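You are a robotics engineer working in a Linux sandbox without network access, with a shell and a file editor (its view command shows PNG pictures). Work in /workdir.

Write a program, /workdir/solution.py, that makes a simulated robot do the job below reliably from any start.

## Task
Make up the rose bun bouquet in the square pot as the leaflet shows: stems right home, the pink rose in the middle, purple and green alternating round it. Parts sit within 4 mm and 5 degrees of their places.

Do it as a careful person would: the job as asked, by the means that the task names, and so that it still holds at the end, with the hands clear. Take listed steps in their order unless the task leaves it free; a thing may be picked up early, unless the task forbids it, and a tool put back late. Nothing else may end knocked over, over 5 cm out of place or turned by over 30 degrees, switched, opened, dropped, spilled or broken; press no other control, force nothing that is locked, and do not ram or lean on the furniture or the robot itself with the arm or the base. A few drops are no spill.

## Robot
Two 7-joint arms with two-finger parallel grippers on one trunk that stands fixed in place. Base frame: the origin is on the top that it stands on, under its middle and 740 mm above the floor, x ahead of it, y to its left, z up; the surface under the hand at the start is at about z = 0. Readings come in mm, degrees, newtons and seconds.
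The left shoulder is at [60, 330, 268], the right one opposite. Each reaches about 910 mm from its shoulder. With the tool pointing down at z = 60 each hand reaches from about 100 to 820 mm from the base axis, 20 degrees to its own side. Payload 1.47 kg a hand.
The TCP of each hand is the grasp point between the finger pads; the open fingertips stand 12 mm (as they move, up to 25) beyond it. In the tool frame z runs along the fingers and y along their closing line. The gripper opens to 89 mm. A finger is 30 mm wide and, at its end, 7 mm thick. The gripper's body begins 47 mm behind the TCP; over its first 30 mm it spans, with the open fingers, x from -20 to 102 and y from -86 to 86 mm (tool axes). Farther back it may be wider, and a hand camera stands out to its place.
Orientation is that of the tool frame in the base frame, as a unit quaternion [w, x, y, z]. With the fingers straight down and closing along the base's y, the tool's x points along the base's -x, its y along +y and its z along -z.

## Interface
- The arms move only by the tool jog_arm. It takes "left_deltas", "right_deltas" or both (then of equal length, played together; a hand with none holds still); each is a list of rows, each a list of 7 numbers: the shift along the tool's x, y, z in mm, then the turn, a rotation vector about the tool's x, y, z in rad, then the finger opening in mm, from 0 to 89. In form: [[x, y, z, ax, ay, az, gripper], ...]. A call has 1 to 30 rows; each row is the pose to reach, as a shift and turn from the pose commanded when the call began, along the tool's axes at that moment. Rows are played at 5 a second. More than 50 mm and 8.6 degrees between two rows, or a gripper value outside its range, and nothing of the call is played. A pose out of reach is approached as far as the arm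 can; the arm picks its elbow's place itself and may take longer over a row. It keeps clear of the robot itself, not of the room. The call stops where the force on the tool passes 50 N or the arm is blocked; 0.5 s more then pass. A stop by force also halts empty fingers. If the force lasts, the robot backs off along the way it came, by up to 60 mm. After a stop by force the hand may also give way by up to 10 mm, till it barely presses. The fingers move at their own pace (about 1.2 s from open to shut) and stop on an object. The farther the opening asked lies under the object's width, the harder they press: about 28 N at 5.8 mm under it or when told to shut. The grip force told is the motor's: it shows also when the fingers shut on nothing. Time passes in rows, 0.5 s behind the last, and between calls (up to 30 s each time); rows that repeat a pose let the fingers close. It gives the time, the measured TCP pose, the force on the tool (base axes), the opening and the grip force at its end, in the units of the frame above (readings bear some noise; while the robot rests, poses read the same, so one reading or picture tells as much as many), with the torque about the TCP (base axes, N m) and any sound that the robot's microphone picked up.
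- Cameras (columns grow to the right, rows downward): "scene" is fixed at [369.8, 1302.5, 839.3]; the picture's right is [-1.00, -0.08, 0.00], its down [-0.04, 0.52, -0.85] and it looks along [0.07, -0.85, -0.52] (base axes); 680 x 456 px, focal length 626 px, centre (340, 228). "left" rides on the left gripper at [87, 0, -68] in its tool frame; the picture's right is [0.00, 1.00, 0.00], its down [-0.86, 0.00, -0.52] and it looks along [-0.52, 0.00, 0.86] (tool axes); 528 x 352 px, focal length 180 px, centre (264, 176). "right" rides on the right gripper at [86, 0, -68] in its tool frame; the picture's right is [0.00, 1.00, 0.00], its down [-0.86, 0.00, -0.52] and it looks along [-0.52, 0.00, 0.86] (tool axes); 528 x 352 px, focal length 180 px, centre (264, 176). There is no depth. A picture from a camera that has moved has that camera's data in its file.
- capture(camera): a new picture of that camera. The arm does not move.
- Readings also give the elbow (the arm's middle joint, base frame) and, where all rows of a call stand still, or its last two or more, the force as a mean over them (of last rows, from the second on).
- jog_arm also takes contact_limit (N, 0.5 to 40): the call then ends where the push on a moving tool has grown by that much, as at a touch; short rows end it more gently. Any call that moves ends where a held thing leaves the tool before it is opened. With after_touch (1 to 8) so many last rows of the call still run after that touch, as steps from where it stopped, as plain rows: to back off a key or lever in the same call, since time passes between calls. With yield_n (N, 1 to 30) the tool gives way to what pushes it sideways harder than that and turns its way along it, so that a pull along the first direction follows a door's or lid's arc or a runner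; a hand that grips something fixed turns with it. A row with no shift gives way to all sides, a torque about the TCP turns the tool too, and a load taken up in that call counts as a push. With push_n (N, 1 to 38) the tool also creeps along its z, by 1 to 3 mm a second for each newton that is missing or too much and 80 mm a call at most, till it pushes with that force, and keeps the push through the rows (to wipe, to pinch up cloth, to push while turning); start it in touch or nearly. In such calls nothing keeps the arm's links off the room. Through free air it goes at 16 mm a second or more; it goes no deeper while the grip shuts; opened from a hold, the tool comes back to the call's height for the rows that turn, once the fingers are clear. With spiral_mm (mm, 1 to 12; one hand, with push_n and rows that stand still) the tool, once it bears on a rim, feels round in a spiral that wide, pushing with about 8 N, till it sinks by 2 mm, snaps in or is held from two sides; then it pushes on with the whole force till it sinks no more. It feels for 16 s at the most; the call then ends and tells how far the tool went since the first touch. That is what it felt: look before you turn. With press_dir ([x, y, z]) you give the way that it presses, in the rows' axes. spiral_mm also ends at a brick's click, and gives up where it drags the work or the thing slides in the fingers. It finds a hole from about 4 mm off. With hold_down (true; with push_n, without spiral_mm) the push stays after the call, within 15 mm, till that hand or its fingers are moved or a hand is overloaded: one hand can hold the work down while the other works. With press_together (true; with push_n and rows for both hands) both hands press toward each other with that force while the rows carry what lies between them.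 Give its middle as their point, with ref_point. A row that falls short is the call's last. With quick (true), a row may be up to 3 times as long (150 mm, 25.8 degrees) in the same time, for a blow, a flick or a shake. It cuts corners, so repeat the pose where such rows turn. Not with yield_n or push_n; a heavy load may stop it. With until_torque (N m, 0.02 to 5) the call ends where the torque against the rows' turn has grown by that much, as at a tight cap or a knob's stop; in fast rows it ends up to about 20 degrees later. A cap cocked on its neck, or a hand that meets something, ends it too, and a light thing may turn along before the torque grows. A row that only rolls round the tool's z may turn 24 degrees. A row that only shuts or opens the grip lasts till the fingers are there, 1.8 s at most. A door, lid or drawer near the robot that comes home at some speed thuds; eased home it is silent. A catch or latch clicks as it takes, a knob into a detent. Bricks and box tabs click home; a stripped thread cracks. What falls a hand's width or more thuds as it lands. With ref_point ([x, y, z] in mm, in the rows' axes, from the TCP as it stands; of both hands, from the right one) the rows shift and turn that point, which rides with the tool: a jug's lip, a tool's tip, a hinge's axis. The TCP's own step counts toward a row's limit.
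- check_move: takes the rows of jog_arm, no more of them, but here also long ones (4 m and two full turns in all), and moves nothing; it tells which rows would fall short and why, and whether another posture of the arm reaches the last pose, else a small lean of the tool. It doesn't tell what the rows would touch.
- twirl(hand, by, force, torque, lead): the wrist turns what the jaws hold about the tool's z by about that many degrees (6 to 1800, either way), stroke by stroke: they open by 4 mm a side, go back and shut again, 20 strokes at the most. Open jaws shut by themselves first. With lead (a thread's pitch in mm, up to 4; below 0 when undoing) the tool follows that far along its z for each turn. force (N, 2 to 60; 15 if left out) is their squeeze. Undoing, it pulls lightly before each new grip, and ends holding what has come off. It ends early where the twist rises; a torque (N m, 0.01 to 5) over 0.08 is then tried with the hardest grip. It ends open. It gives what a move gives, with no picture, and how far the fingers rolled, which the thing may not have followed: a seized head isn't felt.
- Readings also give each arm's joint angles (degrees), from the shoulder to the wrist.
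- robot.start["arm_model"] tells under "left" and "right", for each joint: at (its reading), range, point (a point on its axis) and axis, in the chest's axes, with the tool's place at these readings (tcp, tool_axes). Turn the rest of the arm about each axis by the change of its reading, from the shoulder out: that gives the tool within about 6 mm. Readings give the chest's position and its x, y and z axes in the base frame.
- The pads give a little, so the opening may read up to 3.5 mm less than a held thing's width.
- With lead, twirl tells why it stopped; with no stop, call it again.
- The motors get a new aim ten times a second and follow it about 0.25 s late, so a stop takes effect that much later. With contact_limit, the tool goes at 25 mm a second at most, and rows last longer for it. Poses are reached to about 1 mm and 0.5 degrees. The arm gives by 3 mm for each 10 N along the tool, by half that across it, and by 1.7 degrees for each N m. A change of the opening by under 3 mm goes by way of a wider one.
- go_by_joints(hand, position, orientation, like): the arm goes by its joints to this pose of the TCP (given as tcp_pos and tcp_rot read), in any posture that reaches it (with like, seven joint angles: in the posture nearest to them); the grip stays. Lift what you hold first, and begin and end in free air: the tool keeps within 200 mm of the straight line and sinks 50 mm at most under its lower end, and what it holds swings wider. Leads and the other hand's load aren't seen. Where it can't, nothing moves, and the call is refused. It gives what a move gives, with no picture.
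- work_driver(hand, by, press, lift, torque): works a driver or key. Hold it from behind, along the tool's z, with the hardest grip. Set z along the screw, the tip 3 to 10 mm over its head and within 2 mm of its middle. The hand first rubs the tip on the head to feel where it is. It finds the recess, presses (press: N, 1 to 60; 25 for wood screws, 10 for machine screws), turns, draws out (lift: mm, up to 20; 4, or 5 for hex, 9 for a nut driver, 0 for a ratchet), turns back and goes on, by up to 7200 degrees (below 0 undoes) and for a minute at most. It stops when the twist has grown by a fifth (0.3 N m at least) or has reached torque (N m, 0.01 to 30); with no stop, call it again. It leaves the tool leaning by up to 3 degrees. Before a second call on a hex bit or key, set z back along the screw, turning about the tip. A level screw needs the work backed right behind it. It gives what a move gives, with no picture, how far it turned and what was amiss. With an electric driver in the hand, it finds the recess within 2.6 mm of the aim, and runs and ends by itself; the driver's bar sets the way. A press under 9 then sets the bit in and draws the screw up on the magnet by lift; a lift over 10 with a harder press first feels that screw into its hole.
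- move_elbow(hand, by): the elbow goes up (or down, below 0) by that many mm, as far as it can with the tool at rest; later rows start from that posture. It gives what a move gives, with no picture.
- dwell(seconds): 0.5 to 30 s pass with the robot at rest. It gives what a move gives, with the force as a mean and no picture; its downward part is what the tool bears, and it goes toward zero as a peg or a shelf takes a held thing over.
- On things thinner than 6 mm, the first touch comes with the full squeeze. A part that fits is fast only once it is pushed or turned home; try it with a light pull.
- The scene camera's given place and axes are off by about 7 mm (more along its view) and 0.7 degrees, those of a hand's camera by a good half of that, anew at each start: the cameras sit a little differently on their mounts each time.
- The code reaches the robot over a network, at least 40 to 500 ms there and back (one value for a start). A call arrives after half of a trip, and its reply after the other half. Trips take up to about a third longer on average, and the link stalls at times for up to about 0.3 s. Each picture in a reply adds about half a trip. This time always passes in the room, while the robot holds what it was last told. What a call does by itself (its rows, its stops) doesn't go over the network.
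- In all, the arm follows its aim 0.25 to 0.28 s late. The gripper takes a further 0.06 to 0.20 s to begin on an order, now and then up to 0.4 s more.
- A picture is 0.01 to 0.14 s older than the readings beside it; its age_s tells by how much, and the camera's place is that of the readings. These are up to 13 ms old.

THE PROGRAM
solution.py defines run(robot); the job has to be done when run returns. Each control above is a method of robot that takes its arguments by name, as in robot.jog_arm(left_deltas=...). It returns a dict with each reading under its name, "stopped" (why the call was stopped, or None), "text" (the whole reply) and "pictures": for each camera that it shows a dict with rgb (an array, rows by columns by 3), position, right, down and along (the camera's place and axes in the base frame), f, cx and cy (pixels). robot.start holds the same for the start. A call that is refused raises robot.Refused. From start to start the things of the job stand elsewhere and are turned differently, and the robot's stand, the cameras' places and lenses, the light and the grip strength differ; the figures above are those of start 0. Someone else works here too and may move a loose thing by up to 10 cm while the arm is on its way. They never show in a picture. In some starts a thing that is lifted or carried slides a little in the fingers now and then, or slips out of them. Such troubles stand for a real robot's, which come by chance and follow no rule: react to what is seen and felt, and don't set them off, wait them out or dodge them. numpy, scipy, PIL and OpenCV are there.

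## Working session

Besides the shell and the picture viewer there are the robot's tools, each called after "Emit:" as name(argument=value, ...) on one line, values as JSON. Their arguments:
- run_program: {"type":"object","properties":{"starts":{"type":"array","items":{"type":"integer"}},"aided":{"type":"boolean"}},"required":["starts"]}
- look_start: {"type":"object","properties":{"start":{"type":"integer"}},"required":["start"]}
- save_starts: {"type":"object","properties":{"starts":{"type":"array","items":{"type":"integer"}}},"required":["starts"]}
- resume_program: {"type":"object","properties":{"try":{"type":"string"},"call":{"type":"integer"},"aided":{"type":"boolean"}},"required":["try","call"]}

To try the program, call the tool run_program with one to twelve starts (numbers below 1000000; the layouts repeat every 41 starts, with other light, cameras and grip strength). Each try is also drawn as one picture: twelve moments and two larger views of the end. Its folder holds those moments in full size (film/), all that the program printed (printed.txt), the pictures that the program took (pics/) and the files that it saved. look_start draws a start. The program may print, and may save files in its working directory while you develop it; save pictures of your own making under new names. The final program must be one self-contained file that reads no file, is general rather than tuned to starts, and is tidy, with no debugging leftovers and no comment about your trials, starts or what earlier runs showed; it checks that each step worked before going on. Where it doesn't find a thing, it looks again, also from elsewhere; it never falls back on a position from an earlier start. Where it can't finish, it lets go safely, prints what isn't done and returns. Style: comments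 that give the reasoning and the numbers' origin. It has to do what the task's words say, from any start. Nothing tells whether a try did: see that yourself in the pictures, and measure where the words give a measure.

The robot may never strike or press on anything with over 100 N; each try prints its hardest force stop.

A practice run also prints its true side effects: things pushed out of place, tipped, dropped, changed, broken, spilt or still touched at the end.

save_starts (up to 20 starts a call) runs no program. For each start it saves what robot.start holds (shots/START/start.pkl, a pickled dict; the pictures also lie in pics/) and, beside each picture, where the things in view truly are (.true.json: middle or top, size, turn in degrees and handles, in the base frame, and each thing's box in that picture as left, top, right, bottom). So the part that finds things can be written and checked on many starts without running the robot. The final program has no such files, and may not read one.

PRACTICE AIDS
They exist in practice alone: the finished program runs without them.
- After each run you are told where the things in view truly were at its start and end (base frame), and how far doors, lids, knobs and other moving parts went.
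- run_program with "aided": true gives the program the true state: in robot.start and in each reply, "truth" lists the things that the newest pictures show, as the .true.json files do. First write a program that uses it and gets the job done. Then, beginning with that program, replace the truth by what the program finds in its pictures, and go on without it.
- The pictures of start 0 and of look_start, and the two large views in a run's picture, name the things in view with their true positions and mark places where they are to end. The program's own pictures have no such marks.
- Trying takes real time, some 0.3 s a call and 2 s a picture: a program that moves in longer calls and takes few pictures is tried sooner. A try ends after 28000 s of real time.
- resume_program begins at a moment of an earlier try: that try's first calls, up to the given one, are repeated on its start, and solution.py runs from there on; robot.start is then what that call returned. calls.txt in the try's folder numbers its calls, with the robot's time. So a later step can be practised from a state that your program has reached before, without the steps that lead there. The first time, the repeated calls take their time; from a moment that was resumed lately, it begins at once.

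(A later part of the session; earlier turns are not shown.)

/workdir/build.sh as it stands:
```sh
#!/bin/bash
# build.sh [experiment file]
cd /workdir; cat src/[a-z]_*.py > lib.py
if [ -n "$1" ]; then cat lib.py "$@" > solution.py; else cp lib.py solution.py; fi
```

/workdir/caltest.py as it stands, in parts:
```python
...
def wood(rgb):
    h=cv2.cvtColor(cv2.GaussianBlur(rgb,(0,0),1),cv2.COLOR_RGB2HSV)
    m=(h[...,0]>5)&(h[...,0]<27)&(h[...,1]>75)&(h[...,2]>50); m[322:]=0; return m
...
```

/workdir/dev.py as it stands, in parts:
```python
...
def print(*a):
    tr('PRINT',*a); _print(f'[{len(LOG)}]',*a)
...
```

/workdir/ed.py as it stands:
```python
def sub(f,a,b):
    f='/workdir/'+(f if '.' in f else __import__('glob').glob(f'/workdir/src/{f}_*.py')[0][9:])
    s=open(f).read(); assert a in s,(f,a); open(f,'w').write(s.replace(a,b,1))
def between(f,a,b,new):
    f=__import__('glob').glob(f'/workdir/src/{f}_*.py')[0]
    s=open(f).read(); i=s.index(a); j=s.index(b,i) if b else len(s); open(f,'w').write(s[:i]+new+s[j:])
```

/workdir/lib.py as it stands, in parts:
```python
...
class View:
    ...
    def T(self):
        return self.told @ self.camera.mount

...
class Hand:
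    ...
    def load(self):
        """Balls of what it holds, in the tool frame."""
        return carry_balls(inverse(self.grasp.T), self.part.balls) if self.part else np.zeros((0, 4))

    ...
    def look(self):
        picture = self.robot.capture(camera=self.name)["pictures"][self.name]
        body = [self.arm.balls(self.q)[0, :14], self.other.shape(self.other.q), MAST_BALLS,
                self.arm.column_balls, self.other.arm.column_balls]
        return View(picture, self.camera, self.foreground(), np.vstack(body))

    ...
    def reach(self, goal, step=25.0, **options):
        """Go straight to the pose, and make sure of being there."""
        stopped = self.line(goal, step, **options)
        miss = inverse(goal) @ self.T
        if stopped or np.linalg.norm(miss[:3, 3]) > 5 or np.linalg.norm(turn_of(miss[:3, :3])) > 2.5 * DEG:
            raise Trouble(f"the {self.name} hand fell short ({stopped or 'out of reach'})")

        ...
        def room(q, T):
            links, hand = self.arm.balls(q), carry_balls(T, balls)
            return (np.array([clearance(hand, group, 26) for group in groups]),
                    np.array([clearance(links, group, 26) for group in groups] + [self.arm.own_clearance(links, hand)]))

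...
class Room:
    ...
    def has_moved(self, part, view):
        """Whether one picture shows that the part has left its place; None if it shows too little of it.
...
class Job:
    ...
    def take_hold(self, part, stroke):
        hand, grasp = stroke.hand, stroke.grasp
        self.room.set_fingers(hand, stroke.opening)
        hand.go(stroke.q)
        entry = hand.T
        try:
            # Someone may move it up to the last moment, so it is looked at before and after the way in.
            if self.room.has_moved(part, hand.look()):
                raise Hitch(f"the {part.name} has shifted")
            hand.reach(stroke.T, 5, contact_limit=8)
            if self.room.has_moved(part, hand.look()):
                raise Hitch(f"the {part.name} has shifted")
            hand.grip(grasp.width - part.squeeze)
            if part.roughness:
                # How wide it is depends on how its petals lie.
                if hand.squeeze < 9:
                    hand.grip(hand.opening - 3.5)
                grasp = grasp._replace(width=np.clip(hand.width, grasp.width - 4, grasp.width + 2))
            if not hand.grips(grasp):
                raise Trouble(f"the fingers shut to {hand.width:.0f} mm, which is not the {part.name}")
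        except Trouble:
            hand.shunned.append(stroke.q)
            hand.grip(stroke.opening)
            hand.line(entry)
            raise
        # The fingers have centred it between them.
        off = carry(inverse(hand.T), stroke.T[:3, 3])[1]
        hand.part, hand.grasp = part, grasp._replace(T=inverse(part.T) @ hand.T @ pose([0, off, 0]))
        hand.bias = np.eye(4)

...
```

View /workdir/v/a.png

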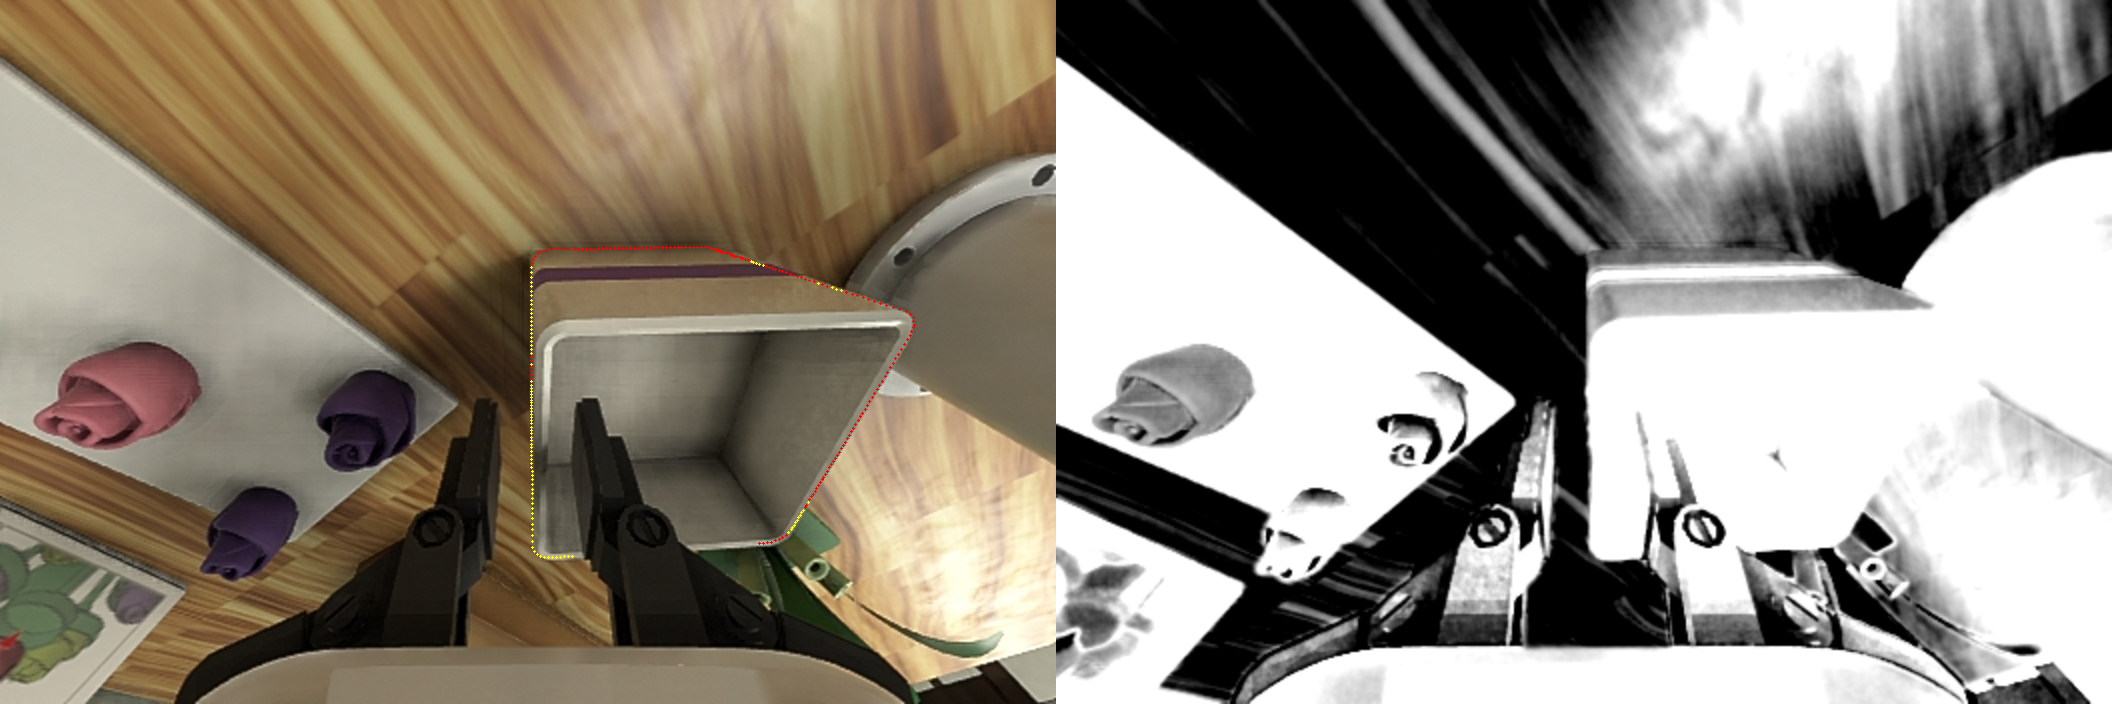

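```bash
cd /workdir && cat > e_.py <<'E'
from ed import *
sub('m','''            hand.reach(stroke.T, 5, contact_limit=8)
            if self.room.has_moved(part, hand.look()):
''','''            hand.reach(stroke.T, 5, contact_limit=8)
            # From right beside it, the pot shows little but a wall that reflects the wood.
            if not isinstance(part, Pot) and self.room.has_moved(part, hand.look()):
''')
E
python e_.py && ./build.sh dev.py && python -c "import solution" && awk 'length>120' lib.py
```

```text
(no output)
```

Emit:
run_program(starts=[85,99,126,140,42,43,45,46,47,49], aided=false)

```text
start 85: the program ran to its end; ended at 799 s after 445 calls; force stops 0; side effects: none; picture: runs/027_start85/film.png
truly, at the start (base frame, mm): square gift pot middle [213.0, 239.0, 44.0], turned -127.0 degrees; stem holder middle [213.0, 478.0, 82.0], turned 10.0 degrees; pink steamed rose middle [397.0, 110.0, 29.0], turned -85.0 degrees; cupped stem middle [600.0, 607.0, 15.0], turned 110.0 degrees; purple steamed rose middle [330.0, 186.0, 29.0], turned -18.0 degrees; cupped stem middle [610.0, 391.0, 15.0], turned 54.0 degrees; green steamed rose middle [90.0, 0.0, 21.0], turned 108.0 degrees; cupped stem middle [435.0, 401.0, 66.0], turned -91.0 degrees; purple steamed rose middle [445.0, 199.0, 29.0], turned -78.0 degrees; cupped stem middle [432.0, 318.0, 66.0], turned -91.0 degrees; green steamed rose middle [450.0, 40.0, 29.0], turned 125.0 degrees; stem rack middle [436.0, 444.0, 20.0], turned -91.0 degrees; leaflet middle [641.0, -4.0, 133.0], turned -98.0 degrees; bun board middle [397.0, 110.0, 4.0], turned -85.0 degrees
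truly, at the end (base frame, mm): square gift pot middle [239.0, 213.0, 44.0], turned -128.0 degrees; stem holder middle [240.0, 213.0, 128.0], turned -38.0 degrees; pink steamed rose middle [241.0, 213.0, 217.0], turned -67.0 degrees; cupped stem middle [245.0, 171.0, 114.0], turned -10.0 degrees; purple steamed rose middle [308.0, 222.0, 173.0], turned -2.0 degrees; cupped stem middle [234.0, 254.0, 114.0], turned 20.0 degrees; green steamed rose middle [251.0, 145.0, 173.0], turned 104.0 degrees; cupped stem middle [198.0, 207.0, 114.0], turned 85.0 degrees; purple steamed rose middle [172.0, 204.0, 173.0], turned 147.0 degrees; cupped stem middle [281.0, 218.0, 114.0], turned -103.0 degrees; green steamed rose middle [232.0, 280.0, 173.0], turned 144.0 degrees; bun board middle [397.0, 110.0, 4.0], turned -85.0 degrees
[212] Setback: the stem has slipped.
[213] Setback: the left hand has lost its load.
[445] The bouquet is made up.
cpu 91

start 99: the program ran to its end; ended at 843 s after 480 calls; force stops 0; side effects: none; picture: runs/027_start99/film.png
truly, at the start (base frame, mm): square gift pot middle [232.0, 331.0, 44.0], turned -68.0 degrees; stem holder middle [209.0, 584.0, 82.0], turned -91.0 degrees; pink steamed rose middle [211.0, 100.0, 29.0], turned -106.0 degrees; cupped stem middle [453.0, 738.0, 15.0], turned -135.0 degrees; purple steamed rose middle [125.0, 151.0, 26.0], turned 173.0 degrees; cupped stem middle [513.0, 547.0, 17.0], turned 174.0 degrees; green steamed rose middle [156.0, 34.0, 29.0], turned 142.0 degrees; cupped stem middle [512.0, 442.0, 15.0], turned 178.0 degrees; purple steamed rose middle [321.0, 133.0, 26.0], turned 149.0 degrees; cupped stem middle [387.0, 365.0, 15.0], turned -38.0 degrees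; green steamed rose middle [236.0, 15.0, 29.0], turned 104.0 degrees; leaflet middle [555.0, 42.0, 133.0], turned -97.0 degrees; stem rack middle [348.0, 570.0, 20.0], turned -90.0 degrees; ball of twine middle [568.0, -250.0, 35.0], turned -90.0 degrees; bun board middle [211.0, 100.0, 4.0], turned -106.0 degrees
truly, at the end (base frame, mm): square gift pot middle [267.0, 341.0, 44.0], turned -68.0 degrees; stem holder middle [267.0, 340.0, 128.0], turned -158.0 degrees; pink steamed rose middle [267.0, 340.0, 217.0], turned -174.0 degrees; cupped stem middle [283.0, 379.0, 114.0], turned -102.0 degrees; purple steamed rose middle [241.0, 276.0, 173.0], turned 176.0 degrees; cupped stem middle [251.0, 301.0, 114.0], turned -167.0 degrees; green steamed rose middle [330.0, 314.0, 173.0], turned -170.0 degrees; cupped stem middle [228.0, 357.0, 114.0], turned -31.0 degrees; purple steamed rose middle [293.0, 403.0, 173.0], turned -144.0 degrees; cupped stem middle [306.0, 323.0, 114.0], turned -140.0 degrees; green steamed rose middle [204.0, 366.0, 173.0], turned -167.0 degrees; stem rack middle [348.0, 570.0, 20.0], turned -90.0 degrees
[480] The bouquet is made up.
cpu 108

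start 126: the program ran to its end; ended at 2737 s after 1324 calls; force stops 0; side effects: posy stem on the floor; picture: runs/027_start126/film.png
truly, at the start (base frame, mm): square gift pot middle [213.0, 239.0, 44.0], turned -127.0 degrees; stem holder middle [213.0, 477.0, 82.0], turned 10.0 degrees; pink steamed rose middle [397.0, 110.0, 29.0], turned -85.0 degrees; cupped stem middle [600.0, 607.0, 15.0], turned 110.0 degrees; purple steamed rose middle [330.0, 186.0, 29.0], turned -18.0 degrees; cupped stem middle [610.0, 390.0, 15.0], turned 54.0 degrees; green steamed rose middle [90.0, 0.0, 21.0], turned 108.0 degrees; cupped stem middle [435.0, 400.0, 66.0], turned -91.0 degrees; purple steamed rose middle [445.0, 199.0, 29.0], turned -78.0 degrees; cupped stem middle [432.0, 318.0, 66.0], turned -91.0 degrees; green steamed rose middle [450.0, 40.0, 29.0], turned 125.0 degrees; bun board middle [397.0, 110.0, 4.0], turned -85.0 degrees; leaflet middle [641.0, -5.0, 133.0], turned -98.0 degrees; stem rack middle [437.0, 444.0, 20.0], turned -91.0 degrees
truly, at the end (base frame, mm): square gift pot middle [239.0, 212.0, 44.0], turned -127.0 degrees; stem holder middle [240.0, 212.0, 128.0], turned -37.0 degrees; pink steamed rose middle [397.0, 110.0, 29.0], turned -85.0 degrees; cupped stem middle [245.0, 171.0, 114.0], turned 26.0 degrees; purple steamed rose middle [330.0, 186.0, 29.0], turned -18.0 degrees; cupped stem middle [345.0, 1668.0, -725.0], turned 179.0 degrees; green steamed rose middle [90.0, 0.0, 21.0], turned 108.0 degrees; cupped stem middle [234.0, 254.0, 114.0], turned -134.0 degrees; purple steamed rose middle [445.0, 199.0, 29.0], turned -78.0 degrees; cupped stem middle [198.0, 206.0, 114.0], turned -102.0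 degrees; green steamed rose middle [450.0, 40.0, 29.0], turned 125.0 degrees; bun board middle [397.0, 110.0, 4.0], turned -85.0 degrees
[179] Setback: the left arm was stopped: stopped (left hand): the held thing left the tool; the commanded pose is now the measured one.
[180] Setback: the left hand has lost its load.
[286] Setback: the left arm was stopped: stopped (left hand): the held thing left the tool; the commanded pose is now the measured one.
[287] Setback: the left hand has lost its load.
[413] Setback: the stem is not to be found.
[495] Setback: the stem is not to be found.
[592] Setback: the stem is not to be found.
[665] Setback: the stem is not to be found.
[749] Setback: the stem is not to be found.
[819] Setback: the stem is not to be found.
[897] Setback: the stem is not to be found.
[982] Setback: the stem is not to be found.
[1066] Setback: the stem is not to be found.
[1155] Setback: the stem is not to be found.
[1238] Setback: the stem is not to be found.
[1321] Setback: the stem is not to be found.
[1324] Not done: 1 x stem, 2 x green rose, 2 x purple rose, 1 x pink rose.
cpu 669

start 140: the program ran to its end; ended at 1379 s after 708 calls; force stops 0; side effects: none; picture: runs/027_start140/film.png
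truly, at the start (base frame, mm): square gift pot middle [232.0, 331.0, 44.0], turned -68.0 degrees; stem holder middle [209.0, 584.0, 82.0], turned -91.0 degrees; pink steamed rose middle [211.0, 100.0, 29.0], turned -106.0 degrees; cupped stem middle [453.0, 738.0, 15.0], turned -135.0 degrees; purple steamed rose middle [125.0, 151.0, 26.0], turned 173.0 degrees; cupped stem middle [513.0, 547.0, 17.0], turned 174.0 degrees; green steamed rose middle [156.0, 34.0, 29.0], turned 142.0 degrees; cupped stem middle [512.0, 442.0, 15.0], turned 178.0 degrees; purple steamed rose middle [321.0, 133.0, 26.0], turned 149.0 degrees; cupped stem middle [387.0, 365.0, 15.0], turned -38.0 degrees; green steamed rose middle [236.0, 15.0, 29.0], turned 104.0 degrees; leaflet middle [555.0, 42.0, 133.0], turned -97.0 degrees; bun board middle [211.0, 100.0, 4.0], turned -106.0 degrees; stem rack middle [348.0, 570.0, 20.0], turned -90.0 degrees
truly, at the end (base frame, mm): square gift pot middle [267.0, 340.0, 44.0], turned -68.0 degrees; stem holder middle [267.0, 340.0, 128.0], turned -157.0 degrees; pink steamed rose middle [266.0, 340.0, 217.0], turned -40.0 degrees; cupped stem middle [306.0, 324.0, 114.0], turned -62.0 degrees; purple steamed rose middle [242.0, 276.0, 173.0], turned -46.0 degrees; cupped stem middle [251.0, 301.0, 114.0], turned -171.0 degrees; green steamed rose middle [330.0, 313.0, 173.0], turned -150.0 degrees; cupped stem middle [227.0, 355.0, 114.0], turned -16.0 degrees; purple steamed rose middle [291.0, 404.0, 173.0], turned -94.0 degrees; cupped stem middle [282.0, 379.0, 114.0], turned 9.0 degrees; green steamed rose middle [202.0, 365.0, 173.0], turned 164.0 degrees; ball of twine middle [568.0, -250.0, 35.0], turned -90.0 degrees; stem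 rack middle [348.0, 570.0, 20.0], turned -90.0 degrees
[422] Setback: the purple rose has slipped.
[423] Setback: the right hand has lost its load.
[493] Setback: the left arm was stopped: stopped (left hand): the held thing left the tool; the commanded pose is now the measured one.
[494] Setback: the left hand has lost its load.
[618] Setback: the pink rose is not where it was.
[708] The bouquet is made up.
cpu 172

start 42: the program ran to its end; ended at 879 s after 495 calls; force stops 0; side effects: none; picture: runs/027_start42/film.png
truly, at the start (base frame, mm): square gift pot middle [414.0, 241.0, 44.0], turned -35.0 degrees; stem holder middle [555.0, 373.0, 82.0], turned 29.0 degrees; pink steamed rose middle [319.0, -57.0, 29.0], turned -126.0 degrees; cupped stem middle [833.0, 271.0, 15.0], turned 45.0 degrees; purple steamed rose middle [179.0, 178.0, 21.0], turned -85.0 degrees; cupped stem middle [702.0, 39.0, 15.0], turned 94.0 degrees; green steamed rose middle [238.0, -90.0, 29.0], turned -56.0 degrees; cupped stem middle [618.0, 197.0, 66.0], turned -135.0 degrees; purple steamed rose middle [433.0, -9.0, 29.0], turned -42.0 degrees; cupped stem middle [559.0, 139.0, 66.0], turned -135.0 degrees; green steamed rose middle [314.0, -145.0, 29.0], turned 84.0 degrees; leaflet middle [482.0, -260.0, 133.0], turned -137.0 degrees; bun board middle [319.0, -57.0, 4.0], turned -126.0 degrees; stem rack middle [649.0, 228.0, 20.0], turned -135.0 degrees
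truly, at the end (base frame, mm): square gift pot middle [414.0, 241.0, 44.0], turned -35.0 degrees; stem holder middle [415.0, 240.0, 128.0], turned 55.0 degrees; pink steamed rose middle [415.0, 239.0, 217.0], turned -80.0 degrees; cupped stem middle [407.0, 281.0, 114.0], turned 13.0 degrees; purple steamed rose middle [429.0, 173.0, 173.0], turned -141.0 degrees; cupped stem middle [423.0, 199.0, 114.0], turned 169.0 degrees; green steamed rose middle [483.0, 253.0, 173.0], turned 3.0 degrees; cupped stem middle [456.0, 248.0, 114.0], turned -99.0 degrees; purple steamed rose middle [402.0, 307.0, 173.0], turned 74.0 degrees; cupped stem middle [373.0, 233.0, 114.0], turned -121.0 degrees; green steamed rose middle [347.0, 228.0, 173.0], turned 116.0 degrees; leaflet middle [482.0, -260.0, 133.0], turned -137.0 degrees
[158] Setback: the left hand fell short (stopped in row 8 (left hand): the held thing left the tool; the commanded pose is now the measured one).
[159] Setback: the left hand has lost its load.
[275] Setback: the left arm was stopped: stopped (left hand): the held thing left the tool; the commanded pose is now the measured one.
[276] Setback: the left hand has lost its load.
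[495] The bouquet is made up.
cpu 115

start 43: the program ran to its end; ended at 980 s after 552 calls; force stops 0; side effects: none; picture: runs/027_start43/film.png
truly, at the start (base frame, mm): square gift pot middle [364.0, -281.0, 44.0], turned 107.0 degrees; stem holder middle [152.0, -127.0, 82.0], turned 156.0 degrees; pink steamed rose middle [576.0, -399.0, 29.0], turned -56.0 degrees; cupped stem middle [92.0, 144.0, 58.0], turned 179.0 degrees; purple steamed rose middle [449.0, -382.0, 26.0], turned 87.0 degrees; cupped stem middle [372.0, 113.0, 15.0], turned -77.0 degrees; green steamed rose middle [542.0, -516.0, 26.0], turned -100.0 degrees; cupped stem middle [494.0, 28.0, 15.0], turned 63.0 degrees; purple steamed rose middle [573.0, -310.0, 29.0], turned 84.0 degrees; cupped stem middle [460.0, -165.0, 15.0], turned 154.0 degrees; green steamed rose middle [657.0, -434.0, 29.0], turned 154.0 degrees; stem rack middle [253.0, 25.0, 20.0], turned -39.0 degrees
truly, at the end (base frame, mm): square gift pot middle [364.0, -281.0, 44.0], turned 107.0 degrees; stem holder middle [365.0, -280.0, 128.0], turned -73.0 degrees; pink steamed rose middle [365.0, -280.0, 217.0], turned -48.0 degrees; cupped stem middle [385.0, -242.0, 114.0], turned -45.0 degrees; purple steamed rose middle [425.0, -311.0, 173.0], turned 123.0 degrees; cupped stem middle [402.0, -299.0, 114.0], turned -138.0 degrees; green steamed rose middle [396.0, -218.0, 173.0], turned -52.0 degrees; cupped stem middle [328.0, -260.0, 114.0], turned 21.0 degrees; purple steamed rose middle [305.0, -246.0, 173.0], turned -171.0 degrees; cupped stem middle [345.0, -317.0, 114.0], turned 176.0 degrees; green steamed rose middle [331.0, -339.0, 173.0], turned -158.0 degrees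; pot of basil middle [225.0, 409.0, 125.0], turned -45.0 degrees
[206] Setback: the stem has shifted.
[222] Setback: the stem has shifted.
[242] Setback: the stem has shifted.
[315] Setback: the stem has shifted.
[552] The bouquet is made up.
cpu 150

start 45: the program ran to its end; ended at 798 s after 414 calls; force stops 0; side effects: none; picture: runs/027_start45/film.png
truly, at the start (base frame, mm): square gift pot middle [405.0, 235.0, 44.0], turned 151.0 degrees; stem holder middle [570.0, 430.0, 82.0], turned -15.0 degrees; pink steamed rose middle [338.0, -74.0, 29.0], turned -128.0 degrees; cupped stem middle [844.0, 197.0, 15.0], turned 39.0 degrees; purple steamed rose middle [175.0, -5.0, 21.0], turned 89.0 degrees; cupped stem middle [660.0, 135.0, 15.0], turned 125.0 degrees; green steamed rose middle [195.0, -132.0, 25.0], turned -122.0 degrees; cupped stem middle [662.0, 66.0, 15.0], turned 30.0 degrees; purple steamed rose middle [421.0, -43.0, 29.0], turned 12.0 degrees; cupped stem middle [489.0, 95.0, 66.0], turned -134.0 degrees; green steamed rose middle [329.0, -162.0, 29.0], turned 82.0 degrees; stem rack middle [578.0, 185.0, 20.0], turned -134.0 degrees; leaflet middle [425.0, -313.0, 133.0], turned -132.0 degrees; bun board middle [338.0, -74.0, 4.0], turned -128.0 degrees
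truly, at the end (base frame, mm): square gift pot middle [405.0, 235.0, 44.0], turned 151.0 degrees; stem holder middle [405.0, 236.0, 128.0], turned -29.0 degrees; pink steamed rose middle [405.0, 235.0, 217.0], turned -88.0 degrees; cupped stem middle [446.0, 247.0, 114.0], turned -25.0 degrees; purple steamed rose middle [386.0, 301.0, 173.0], turned 174.0 degrees; cupped stem middle [365.0, 224.0, 114.0], turned 172.0 degrees; green steamed rose middle [471.0, 254.0, 173.0], turned -90.0 degrees; cupped stem middle [417.0, 195.0, 114.0], turned -166.0 degrees; purple steamed rose middle [423.0, 170.0, 173.0], turned -21.0 degrees; cupped stem middle [394.0, 276.0, 114.0], turned -81.0 degrees; green steamed rose middle [340.0, 216.0, 173.0], turned 96.0 degrees; leaflet middle [425.0, -313.0, 133.0], turned -132.0 degrees; stem rack middle [578.0, 186.0, 20.0], turned -134.0 degrees
[414] The bouquet is made up.
cpu 92

start 46: the program ran to its end; ended at 1209 s after 429 calls; force stops 0; side effects: none; picture: runs/027_start46/film.png
truly, at the start (base frame, mm): square gift pot middle [418.0, -30.0, 44.0], turned -74.0 degrees; stem holder middle [214.0, -104.0, 82.0], turned -17.0 degrees; pink steamed rose middle [634.0, 79.0, 29.0], turned 9.0 degrees; cupped stem middle [58.0, 229.0, 15.0], turned -57.0 degrees; purple steamed rose middle [573.0, -71.0, 21.0], turned -102.0 degrees; cupped stem middle [220.0, 277.0, 15.0], turned 98.0 degrees; green steamed rose middle [750.0, -123.0, 21.0], turned 105.0 degrees; cupped stem middle [328.0, 137.0, 66.0], turned -2.0 degrees; purple steamed rose middle [553.0, 113.0, 29.0], turned 149.0 degrees; cupped stem middle [448.0, 230.0, 15.0], turned -84.0 degrees; green steamed rose middle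 [701.0, 137.0, 29.0], turned -141.0 degrees; stem rack middle [284.0, 139.0, 20.0], turned -2.0 degrees
truly, at the end (base frame, mm): square gift pot middle [418.0, -30.0, 44.0], turned -74.0 degrees; stem holder middle [417.0, -29.0, 128.0], turned -74.0 degrees; pink steamed rose middle [419.0, -30.0, 217.0], turned 65.0 degrees; cupped stem middle [380.0, -9.0, 114.0], turned -83.0 degrees; purple steamed rose middle [357.0, 3.0, 173.0], turned -53.0 degrees; cupped stem middle [454.0, -49.0, 114.0], turned -172.0 degrees; green steamed rose middle [385.0, -90.0, 173.0], turned 13.0 degrees; cupped stem middle [397.0, -66.0, 114.0], turned -50.0 degrees; purple steamed rose middle [478.0, -61.0, 173.0], turned 79.0 degrees; cupped stem middle [438.0, 7.0, 114.0], turned 23.0 degrees; green steamed rose middle [451.0, 30.0, 173.0], turned -132.0 degrees; stem rack middle [284.0, 139.0, 20.0], turned -2.0 degrees; bun board middle [634.0, 79.0, 4.0], turned 9.0 degrees
[269] Setback: the left hand cannot get a look at the green rose.
[298] Setback: the left hand cannot get a look at the green rose.
[392] Setback: the left hand cannot get a look at the pink rose.
[429] The bouquet is made up.
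cpu 635

start 47: the program ran to its end; ended at 1290 s after 677 calls; force stops 0; side effects: none; picture: runs/027_start47/film.png
truly, at the start (base frame, mm): square gift pot middle [419.0, 253.0, 44.0], turned 49.0 degrees; stem holder middle [547.0, 443.0, 82.0], turned -30.0 degrees; pink steamed rose middle [334.0, 4.0, 29.0], turned -164.0 degrees; cupped stem middle [883.0, 207.0, 15.0], turned 159.0 degrees; purple steamed rose middle [369.0, 114.0, 26.0], turned -126.0 degrees; cupped stem middle [773.0, 268.0, 15.0], turned 123.0 degrees; green steamed rose middle [249.0, 28.0, 29.0], turned -94.0 degrees; cupped stem middle [703.0, 51.0, 15.0], turned 175.0 degrees; purple steamed rose middle [419.0, -21.0, 29.0], turned -24.0 degrees; cupped stem middle [573.0, 181.0, 15.0], turned 45.0 degrees; green steamed rose middle [275.0, -62.0, 29.0], turned 46.0 degrees; leaflet middle [510.0, -181.0, 133.0], turned -135.0 degrees; bun board middle [334.0, 4.0, 4.0], turned -164.0 degrees; stem rack middle [720.0, 298.0, 20.0], turned -135.0 degrees
truly, at the end (base frame, mm): square gift pot middle [419.0, 253.0, 44.0], turned 49.0 degrees; stem holder middle [419.0, 253.0, 128.0], turned 48.0 degrees; pink steamed rose middle [418.0, 253.0, 217.0], turned -125.0 degrees; cupped stem middle [416.0, 295.0, 114.0], turned 71.0 degrees; purple steamed rose middle [423.0, 185.0, 173.0], turned -147.0 degrees; cupped stem middle [377.0, 251.0, 114.0], turned 148.0 degrees; green steamed rose middle [350.0, 250.0, 173.0], turned -33.0 degrees; cupped stem middle [421.0, 211.0, 114.0], turned 8.0 degrees; purple steamed rose middle [415.0, 322.0, 173.0], turned 70.0 degrees; cupped stem middle [461.0, 256.0, 114.0], turned 43.0 degrees;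 green steamed rose middle [488.0, 258.0, 173.0], turned 98.0 degrees; leaflet middle [510.0, -181.0, 133.0], turned -135.0 degrees; ball of twine middle [296.0, -437.0, 35.0], turned -135.0 degrees; bun board middle [334.0, 4.0, 4.0], turned -164.0 degrees
[82] Setback: the stem is not where it was.
[322] Setback: the stem is not to be found.
[404] Setback: the stem is not to be found.
[677] The bouquet is made up.
cpu 250

start 49: the program ran to its end; ended at 707 s after 428 calls; force stops 0; side effects: none; picture: runs/027_start49/film.png
truly, at the start (base frame, mm): square gift pot middle [377.0, 209.0, 44.0], turned -143.0 degrees; stem holder middle [470.0, 373.0, 82.0], turned -169.0 degrees; pink steamed rose middle [293.0, -48.0, 29.0], turned -118.0 degrees; cupped stem middle [793.0, 244.0, 15.0], turned 116.0 degrees; purple steamed rose middle [236.0, 170.0, 21.0], turned 177.0 degrees; cupped stem middle [649.0, 261.0, 66.0], turned -135.0 degrees; green steamed rose middle [216.0, -92.0, 29.0], turned -48.0 degrees; cupped stem middle [614.0, 113.0, 15.0], turned 4.0 degrees; purple steamed rose middle [370.0, -4.0, 29.0], turned 22.0 degrees; cupped stem middle [467.0, 109.0, 15.0], turned 148.0 degrees; green steamed rose middle [299.0, -136.0, 29.0], turned 92.0 degrees; leaflet middle [489.0, -214.0, 133.0], turned -138.0 degrees; bun board middle [293.0, -48.0, 4.0], turned -118.0 degrees; stem rack middle [619.0, 229.0, 20.0], turned -135.0 degrees
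truly, at the end (base frame, mm): square gift pot middle [377.0, 209.0, 44.0], turned -143.0 degrees; stem holder middle [377.0, 209.0, 128.0], turned 126.0 degrees; pink steamed rose middle [377.0, 209.0, 217.0], turned -112.0 degrees; cupped stem middle [336.0, 215.0, 114.0], turned 145.0 degrees; purple steamed rose middle [367.0, 141.0, 173.0], turned 116.0 degrees; cupped stem middle [371.0, 167.0, 114.0], turned -175.0 degrees; green steamed rose middle [446.0, 199.0, 173.0], turned -1.0 degrees; cupped stem middle [419.0, 202.0, 114.0], turned -150.0 degrees; purple steamed rose middle [387.0, 277.0, 173.0], turned 94.0 degrees; cupped stem middle [384.0, 250.0, 114.0], turned -123.0 degrees; green steamed rose middle [309.0, 219.0, 173.0], turned 144.0 degrees; stem rack middle [619.0, 229.0, 20.0], turned -135.0 degrees
[428] The bouquet is made up.
cpu 102
```

```bash
cd /workdir && grep -v '  pic\|   fit' runs/027_start126/trace.txt | cut -c1-260 | sed -n '/^\[15[0-9]\]/,/^\[41[0-9]\]/p'; python - <<'E'
import pickle,numpy as np
_,LOG=pickle.load(open(f'runs/027_start126/log.pkl','rb')); LOG=[l for l in LOG if not isinstance(l[1],str)]
for i in list(range(174,181))+list(range(280,288)):
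    k,r=LOG[i]
    print(i+1,k,r.get('time'),r.get('left_tcp_pos'),r.get('left_tcp_rot'),r.get('left_width'),r.get('left_joint angles'),r.get('stopped'))
E
```

```text
[151]    jog_arm left [236.1, 297.5, 206.8] F [0.5, 0.5, -0.1] w 53.4 27.7 
[154]    jog_arm left [238.4, 282.8, 171.0] F [-0.3, -1.4, -1.1] w 53.4 27.8 ['stopped in row 13 (left hand): touch']
[155]    jog_arm left [240.9, 281.0, 166.0] F [-2.7, 3.0, 13.4] w 53.4 27.2 
[157] inspect 
[161] plan_transfer -> stem [642.  365.2  24.4] cost 10.3 left -78/53 open 71 relay [ 287.8 -230.7    2.8] 4.7s
[168] plan_transfer -> stem [642.4 365.3  24.3] cost 12.1 left -78/53 open 71 relay [374.8 690.2   2.8] 3.0s
[168] pick 
[172]    jog_arm left [648.5, 360.3, 36.6] F [0.0, -0.3, -0.7] w 70.6 0.0 
[176] lay_down 
[178]    go_by_joints left [409.8, 807.0, 291.1] F [-0.4, -0.1, -0.1] w 52.7 0.0 ['heard: thud']
[179]    go_by_joints left [394.1, 804.5, 264.7] F [-0.6, 0.7, -2.8] w 32.5 0.1 ['heard: thud, thud, thud', 'stopped (left hand): the held thing left the tool; the commanded pose is now the measured one']
[179] PRINT Setback: the left arm was stopped: stopped (left hand): the held thing left the tool; the commanded pose is now the measured one.
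[180] PRINT Setback: the left hand has lost its load.
[258] survey -> 30 views, walls 2, missing ['stem'] hol*[239. 212. 141.] pot*[239. 212.  50.] ste*[232. 269. 154.] ste*[182. 205. 154.] ste[639. 622.  25.] gre[449.  39.  28.] gre[87. -0. 18.] pur[446. 199.  27.] pur[329. 187.  27.] pin[398. 110.  26.] 45.9s
[258] inspect 
[265] plan_transfer -> stem [638.8 622.   24.6] cost 10.9 left -78/53 open 71 relay [190.  852.4   2.8] 2.5s
[274] plan_transfer -> stem [639.  622.5  24.4] cost 12.4 left -78/53 open 71 relay [106.6 929.5   2.8] 2.0s
[274] pick 
[279]    jog_arm left [645.7, 623.5, 36.7] F [-0.7, -0.7, -1.2] w 70.7 0.1 
[283] lay_down 
[286]    go_by_joints left [160.7, 836.6, 130.4] F [0.3, 0.5, 0.8] w 32.5 0.1 ['heard: thud, thud', 'stopped (left hand): the held thing left the tool; the commanded pose is now the measured one']
[286] PRINT Setback: the left arm was stopped: stopped (left hand): the held thing left the tool; the commanded pose is now the measured one.
[287] PRINT Setback: the left hand has lost its load.
[369] survey -> 30 views, walls 2, missing ['stem'] hol*[239. 212. 141.] pot*[239. 212.  50.] ste*[232. 269. 154.] ste*[182. 205. 154.] ste[520. 618.  24.] gre[87. -1. 17.] gre[449.  39.  27.] pur[329. 187.  27.] pur[446. 199.  27.] pin[398. 110.  27.] 45.7s
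[369] inspect 
[374] plan_transfer -> stem [519.6 617.8  23.9] cost 6.8 left 58/53 open 71 direct 1.7s
[379] plan_transfer -> stem [519.6 618.1  24.6] cost 8.6 left 58/53 open 71 direct 0.8s
[379] pick 
[384]    jog_arm left [509.8, 624.3, 37.1] F [-0.6, -0.2, 0.6] w 70.9 0.0 
[388] fit 
[397] insert 
[400]    jog_arm left [260.0, 132.0, 206.2] F [0.1, 0.7, 0.4] w 53.0 27.8 
[403]    jog_arm left [257.6, 146.4, 166.6] F [-1.2, -0.3, -1.6] w 53.0 28.6 ['stopped in row 14 (left hand): touch']
[404]    jog_arm left [258.7, 147.3, 165.0] F [0.2, -3.2, 12.4] w 52.8 28.3 
[406] inspect 
[413] PRINT Setback: the stem is not to be found.
175 jog_arm 311.7 [648.7, 360.1, 126.4] [0.002, 0.946, -0.325, 0.0] 54.4 [-2.7, 28.6, -0.4, 95.4, 0.5, 56.1, -41.2] None
176 capture None None None None None None
177 go_by_joints 314.1 [494.5, 720.7, 396.0] [-0.099, 0.932, 0.31, 0.157] 54.4 [-35.2, 4.7, -5.8, 91.0, -3.5, 63.3, -3.1] None
178 go_by_joints 315.8 [409.8, 807.0, 291.1] [-0.141, 0.738, 0.658, 0.037] 52.7 [-51.0, 17.2, 3.5, 87.4, -17.7, 70.3, 41.1] None
179 go_by_joints 317.0 [394.1, 804.5, 264.7] [-0.129, 0.7, 0.703, 0.011] 32.5 [-50.7, 18.3, 1.7, 88.9, -16.1, 71.1, 46.1] stopped (left hand): the held thing left the tool; the commanded pose is now the measured one
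180 jog_arm 318.1 [397.6, 804.6, 271.0] [-0.129, 0.701, 0.701, 0.018] 32.5 [-50.6, 18.0, 1.8, 88.5, -16.1, 71.1, 46.1] None
181 jog_arm 319.7 [398.5, 804.8, 390.0] [-0.129, 0.701, 0.701, 0.018] 32.5 [-48.8, 21.4, 0.7, 64.3, -15.0, 91.3, 41.1] None
281 jog_arm 539.1 [645.8, 623.3, 37.0] [-0.084, 0.975, 0.205, -0.012] 52.6 [-24.8, 48.6, 1.4, 77.9, -13.4, 53.5, 7.9] None
282 jog_arm 541.4 [648.3, 623.8, 126.1] [-0.083, 0.975, 0.206, -0.013] 52.6 [-24.6, 42.6, 1.7, 73.1, -11.9, 64.4, 5.6] None
283 capture None None None None None None
284 go_by_joints 543.3 [532.9, 620.5, 291.3] [-0.059, 0.993, 0.075, -0.067] 52.6 [-30.3, 19.2, 3.4, 81.5, -10.4, 83.9, -16.9] None
285 go_by_joints 545.7 [367.3, 744.6, 265.9] [-0.022, 0.983, -0.085, -0.163] 51.9 [-43.3, 15.4, -3.2, 91.2, -15.4, 83.6, -53.3] None
286 go_by_joints 548.4 [160.7, 836.6, 130.4] [0.149, 0.825, -0.538, -0.083] 32.5 [-67.2, 25.4, -6.8, 98.9, -11.7, 70.2, -134.6] stopped (left hand): the held thing left the tool; the commanded pose is now the measured one
287 jog_arm 550.2 [159.5, 837.0, 130.6] [0.149, 0.825, -0.538, -0.083] 32.5 [-67.3, 25.3, -6.8, 99.0, -11.7, 70.1, -134.7] None
288 jog_arm 552.7 [160.2, 835.3, 385.3] [0.149, 0.825, -0.539, -0.082] 32.5 [-66.3, 24.3, -8.3, 58.5, -11.3, 110.7, -143.4] None
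```

View /workdir/runs/027_start126/film.png

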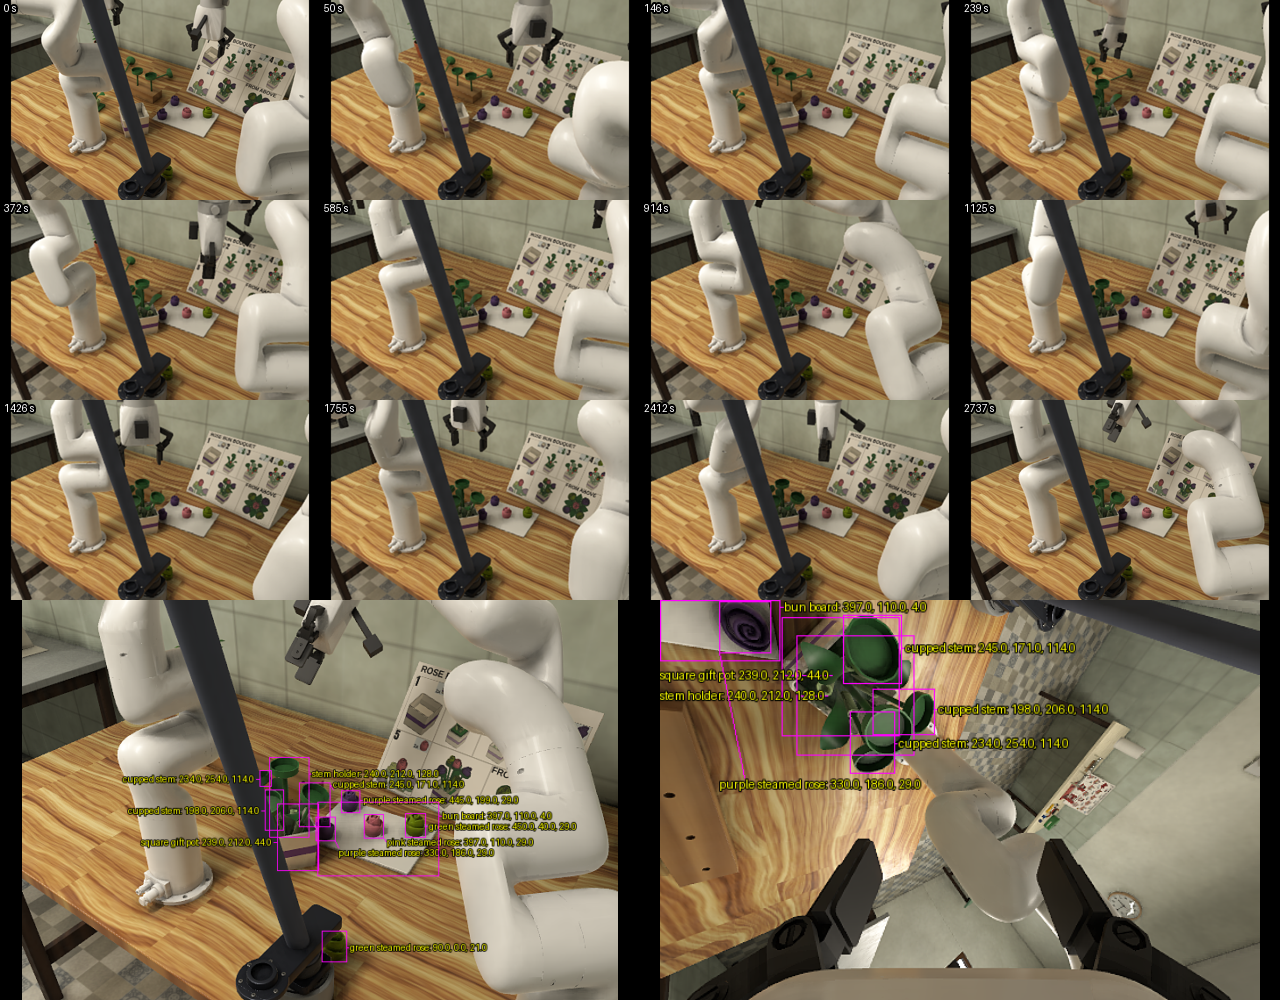

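```bash
cd /workdir && cat > t38.py <<'E'
# how high and how far loads are carried
import pickle,glob,sys,numpy as np
out=[]
for pat in sys.argv[1:]:
  for d in sorted(glob.glob(f'runs/{pat}*')):
    try: _,LOG=pickle.load(open(d+'/log.pkl','rb'))
    except Exception: continue
    LOG=[l for l in LOG if not isinstance(l[1],str)]
    cur=None
    for i,(k,r) in enumerate(LOG):
        if k=='capture': continue
        h=next((h for h in ('left','right') if r[h+'_finger_force']>5),None)
        if h:
            cur=cur or [d[5:],i,[]]; cur[2].append(r[h+'_tcp_pos'])
        elif cur:
            P=np.array(cur[2]); out.append((cur[0],cur[1],P[:,2].max(),np.linalg.norm(np.diff(P[:,:2],axis=0),axis=1).sum(),np.linalg.norm(P[0,:2]-P[-1,:2]),P[-1,2],len(P))); cur=None
A=np.array([o[2:] for o in out]); np.set_printoptions(suppress=True,precision=0)
for n,m in (('fit',A[:,3]>140),('lay',A[:,3]<=140)):
    print(n,m.sum(),'top',np.percentile(A[m,0],[10,50,75,90,97,100]),'way',np.percentile(A[m,1],[10,50,75,90,97,100]),'direct',np.percentile(A[m,2],[10,50,90]))
E
python t38.py 024 025 026 027; for r in 46 47 43; do echo == $r; grep -v '  pic\|   fit\|jog_arm' runs/027_start$r/trace.txt | cut -c1-230 | grep -B4 -A2 "Setback" | head -40; done
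```

```text
fit 392 top [380. 388. 392. 429. 434. 526.] way [ 219.  381.  563.  784. 1009. 1252.] direct [184. 288. 447.]
lay 106 top [ 95. 140. 178. 276. 338. 445.] way [  38.  411.  623.  730.  876. 1181.] direct [ 38. 375. 640.]
== 46
[250] fit 
[253] insert 
[261] inspect 
[266] plan_transfer -> green rose [701.8 136.3  26.7] cost 4.7 left -0/47 open 64.8 direct 3.8s
[268] PRINT Setback: the left hand cannot get a look at the green rose.
[268] inspect 
[268] plan_transfer -> green rose [ 749.  -123.4   19.3] cost 6.1 right 14/47 open 64.8 direct 3.4s
--
[282] fit 
[284] insert 
[291] inspect 
[295] plan_transfer -> green rose [701.8 136.3  26.7] cost 6.7 left -0/47 open 64.8 direct 1.1s
[297] PRINT Setback: the left hand cannot get a look at the green rose.
[297] inspect 
[297] plan_transfer -> green rose [701.8 136.3  26.7] cost 7.4 right -26/47 open 64.8 direct 1.0s
--
[375] fit 
[377] insert 
[384] inspect 
[389] plan_transfer -> pink rose [635.   79.9  27. ] cost 5.0 left -0/47 open 64.8 direct 1.0s
[391] PRINT Setback: the left hand cannot get a look at the pink rose.
[391] inspect 
[391] plan_transfer -> pink rose [635.   79.9  27. ] cost 5.2 right -0/47 open 64.8 direct 1.1s
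== 47
[58] fit 
[64] insert 
[71] inspect 
[76] plan_transfer -> stem [705.7  91.9  24.5] cost 5.1 left 35/53 open 71 direct 2.7s
[82] PRINT Setback: the stem is not where it was.
[160] survey -> 30 views, walls 2, missing ['stem'] hol*[419. 254. 141.] pot*[419. 254.  50.] ste[584. 141.  24.] ste[808. 290.  25.] ste[899. 245.  24.] gre[275. -61.  26.] gre[251.  28.  27.] pur[371. 112.  25.] pur[420. -19.  2
[160] inspect 
--
[293] pick 
[301] fit 
[309] insert 
[317] inspect 
[322] PRINT Setback: the stem is not to be found.
[399] survey -> 30 views, walls 2, missing ['stem'] hol*[419. 252. 141.] pot*[419. 252.  50.] ste*[415. 310. 154.] ste*[362. 248. 154.] ste*[476. 256. 154.] gre[275. -61.  25.] gre[250.  28.  26.] pur[420. -19.  26.] pur[370. 111.
[399] inspect 
[404] PRINT Setback: the stem is not to be found.
[437] survey -> 14 views, walls 2, missing [] hol*[419. 252. 141.] pot*[419. 252.  50.] ste*[415. 310. 154.] ste*[362. 248. 154.] ste*[477. 256. 154.] ste[725. -30.  25.] gre[274. -61.  26.] gre[250.  28.  26.] pur[420. -19.  26.]
[437] inspect 
== 43
[185] inspect 
[190] plan_transfer -> stem [ 91.7 144.   14.4] cost 13.8 right 98/7 open 25 relay [521.8 131.6   2.8] 3.1s
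[198] plan_transfer -> stem [ 92.3 144.   15.3] cost 15.2 right 98/7 open 25 relay [ 543.6 -735.5    2.8] 2.1s
[198] pick 
[206] PRINT Setback: the stem has shifted.
[206] inspect 
[206] plan_transfer -> stem [ 92.3 144.   15.3] cost 16.5 right -135/7 open 25 relay [ 430.6 -510.1    2.8] 3.6s
[215] plan_transfer -> stem [ 92.1 144.1  15. ] cost 19.3 right 98/7 open 25 relay [ 263.  -445.7    2.8] 1.9s
[215] pick 
[222] PRINT Setback: the stem has shifted.
[222] inspect 
[222] plan_transfer -> stem [ 92.1 144.1  15. ] cost 17.5 right 98/7 open 25 relay [ 580.3 -684.8    2.8] 2.3s
[234] plan_transfer -> stem [ 92.3 144.2  15. ] cost 19.6 right 98/7 open 25 relay [ 544.6 -655.1    2.8] 9.4s
[234] pick 
[242] PRINT Setback: the stem has shifted.
[289] survey -> 14 views, walls 2, missing [] hol*[ 365. -279.  141.] pot*[ 365. -279.   50.] ste*[ 314. -252.  154.] ste*[ 338. -330.  154.] ste*[ 416. -306.  154.] ste[ 92. 144.  15.] gre[ 656. -435.   25.] gre[ 544. -516.   24.
[289] inspect 
[298] plan_transfer -> stem [ 91.8 144.3  15.2] cost 17.2 left 98/7 open 25 relay [516.5 158.9   2.8] 3.8s
[306] plan_transfer -> stem [ 91.7 144.2  14.6] cost 20.4 left 98/7 open 25 relay [542.8  86.2   2.8] 2.9s
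[306] pick 
[315] PRINT Setback: the stem has shifted.
[315] inspect 
[315] plan_transfer -> stem [ 91.7 144.2  14.6] cost 20.3 right 98/7 open 25 relay [400.2 244.6   2.8] 2.5s
```

```bash
cd /workdir && timeout 400 python sv.py 027_start126 176; python - <<'E'
from sv import *
j=load('027_start126_176'); room=j.room; h=room.hands[0]
print(room.corners, h.T[:3,3], np.degrees(h.q))
E
sed -n 40,80p src/f_find.py
```

```text
[[ -92. -496.    0.]
 [ 804. -496.    0.]
 [ 804. 1000.    0.]
 [ -92. 1000.    0.]] [648.7 360.1 126.4] [ -2.7  28.6  -0.4  95.4   0.5  56.1 -41.2]
    return [values.reshape(points.shape[:-1]) for values in (*total.T / np.maximum(weights, 1e-6), seen)]


def find_table(views, feet):
    """The table's corners, and a wall along each edge where something plain is seen instead of the floor."""
    grid = plan_grid((-900, -1400), (1600, 1400), 8)
    wood, seen = votes(views, ["wood"], grid)
    labels, _ = ndimage.label(ndimage.binary_opening((wood > 0.5) & (seen >= 2), iterations=2))
    sizes = np.bincount(labels.ravel())
    # Things on the table may cut its picture in pieces; each large piece belongs to it.
    top = (labels > 0) & (sizes[labels] > 0.1 * sizes[1:].max(initial=0))
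    if top.sum() < 2000:
        raise Trouble("the table is not to be seen")
    corners = np.c_[cv2.boxPoints(cv2.minAreaRect(grid[top][:, :2].astype(np.float32))), np.zeros(4)]
    walls = []
    for a, b in zip(corners, np.roll(corners, -1, 0)):
        out = unit((a + b) / 2 - corners.mean(0))
        beyond = np.linspace(a, b, 60)[3:-3, None] + np.arange(40, 300, 20)[:, None] * out
        plain, beside = [], []
        for view in views:
            seen = beyond[view.sees(beyond)]
            plain += list(sample(view.like("plain"), view.project(seen)))
            # The rays that tell most are those that would reach the floor close beside this edge.
            floor = seen + (seen - view.eye) * FLOOR_DEPTH / view.eye[2] - (a + b) / 2
            beside += list((np.abs(floor @ unit(b - a)) < dist(a, b) / 2 + 200) & (floor @ out < 1300))
        plain = np.compress(beside, plain) if sum(beside) >= 50 else plain
        if len(plain) < 50 or np.mean(plain) > 0.06:
            # A wall cannot stand within the 155 mm that a shoulder sweeps.
            walls.append(Convex([-out], [-max(out @ a - 10, (feet @ out).max() + 155)]))
    return corners, walls


def on_table(corners, points, margin):
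    sides = unit(corners[[1, 3]] - corners[0])
    half = dist(corners[[1, 3]], corners[0]) / 2
    return (np.abs((points - corners.mean(0)) @ sides.T) < half - margin).all(-1)


# ------------------------------------------------------------------ finding things on it

def oblong(half_x, half_y, x0=0.0, y0=0.0):
```

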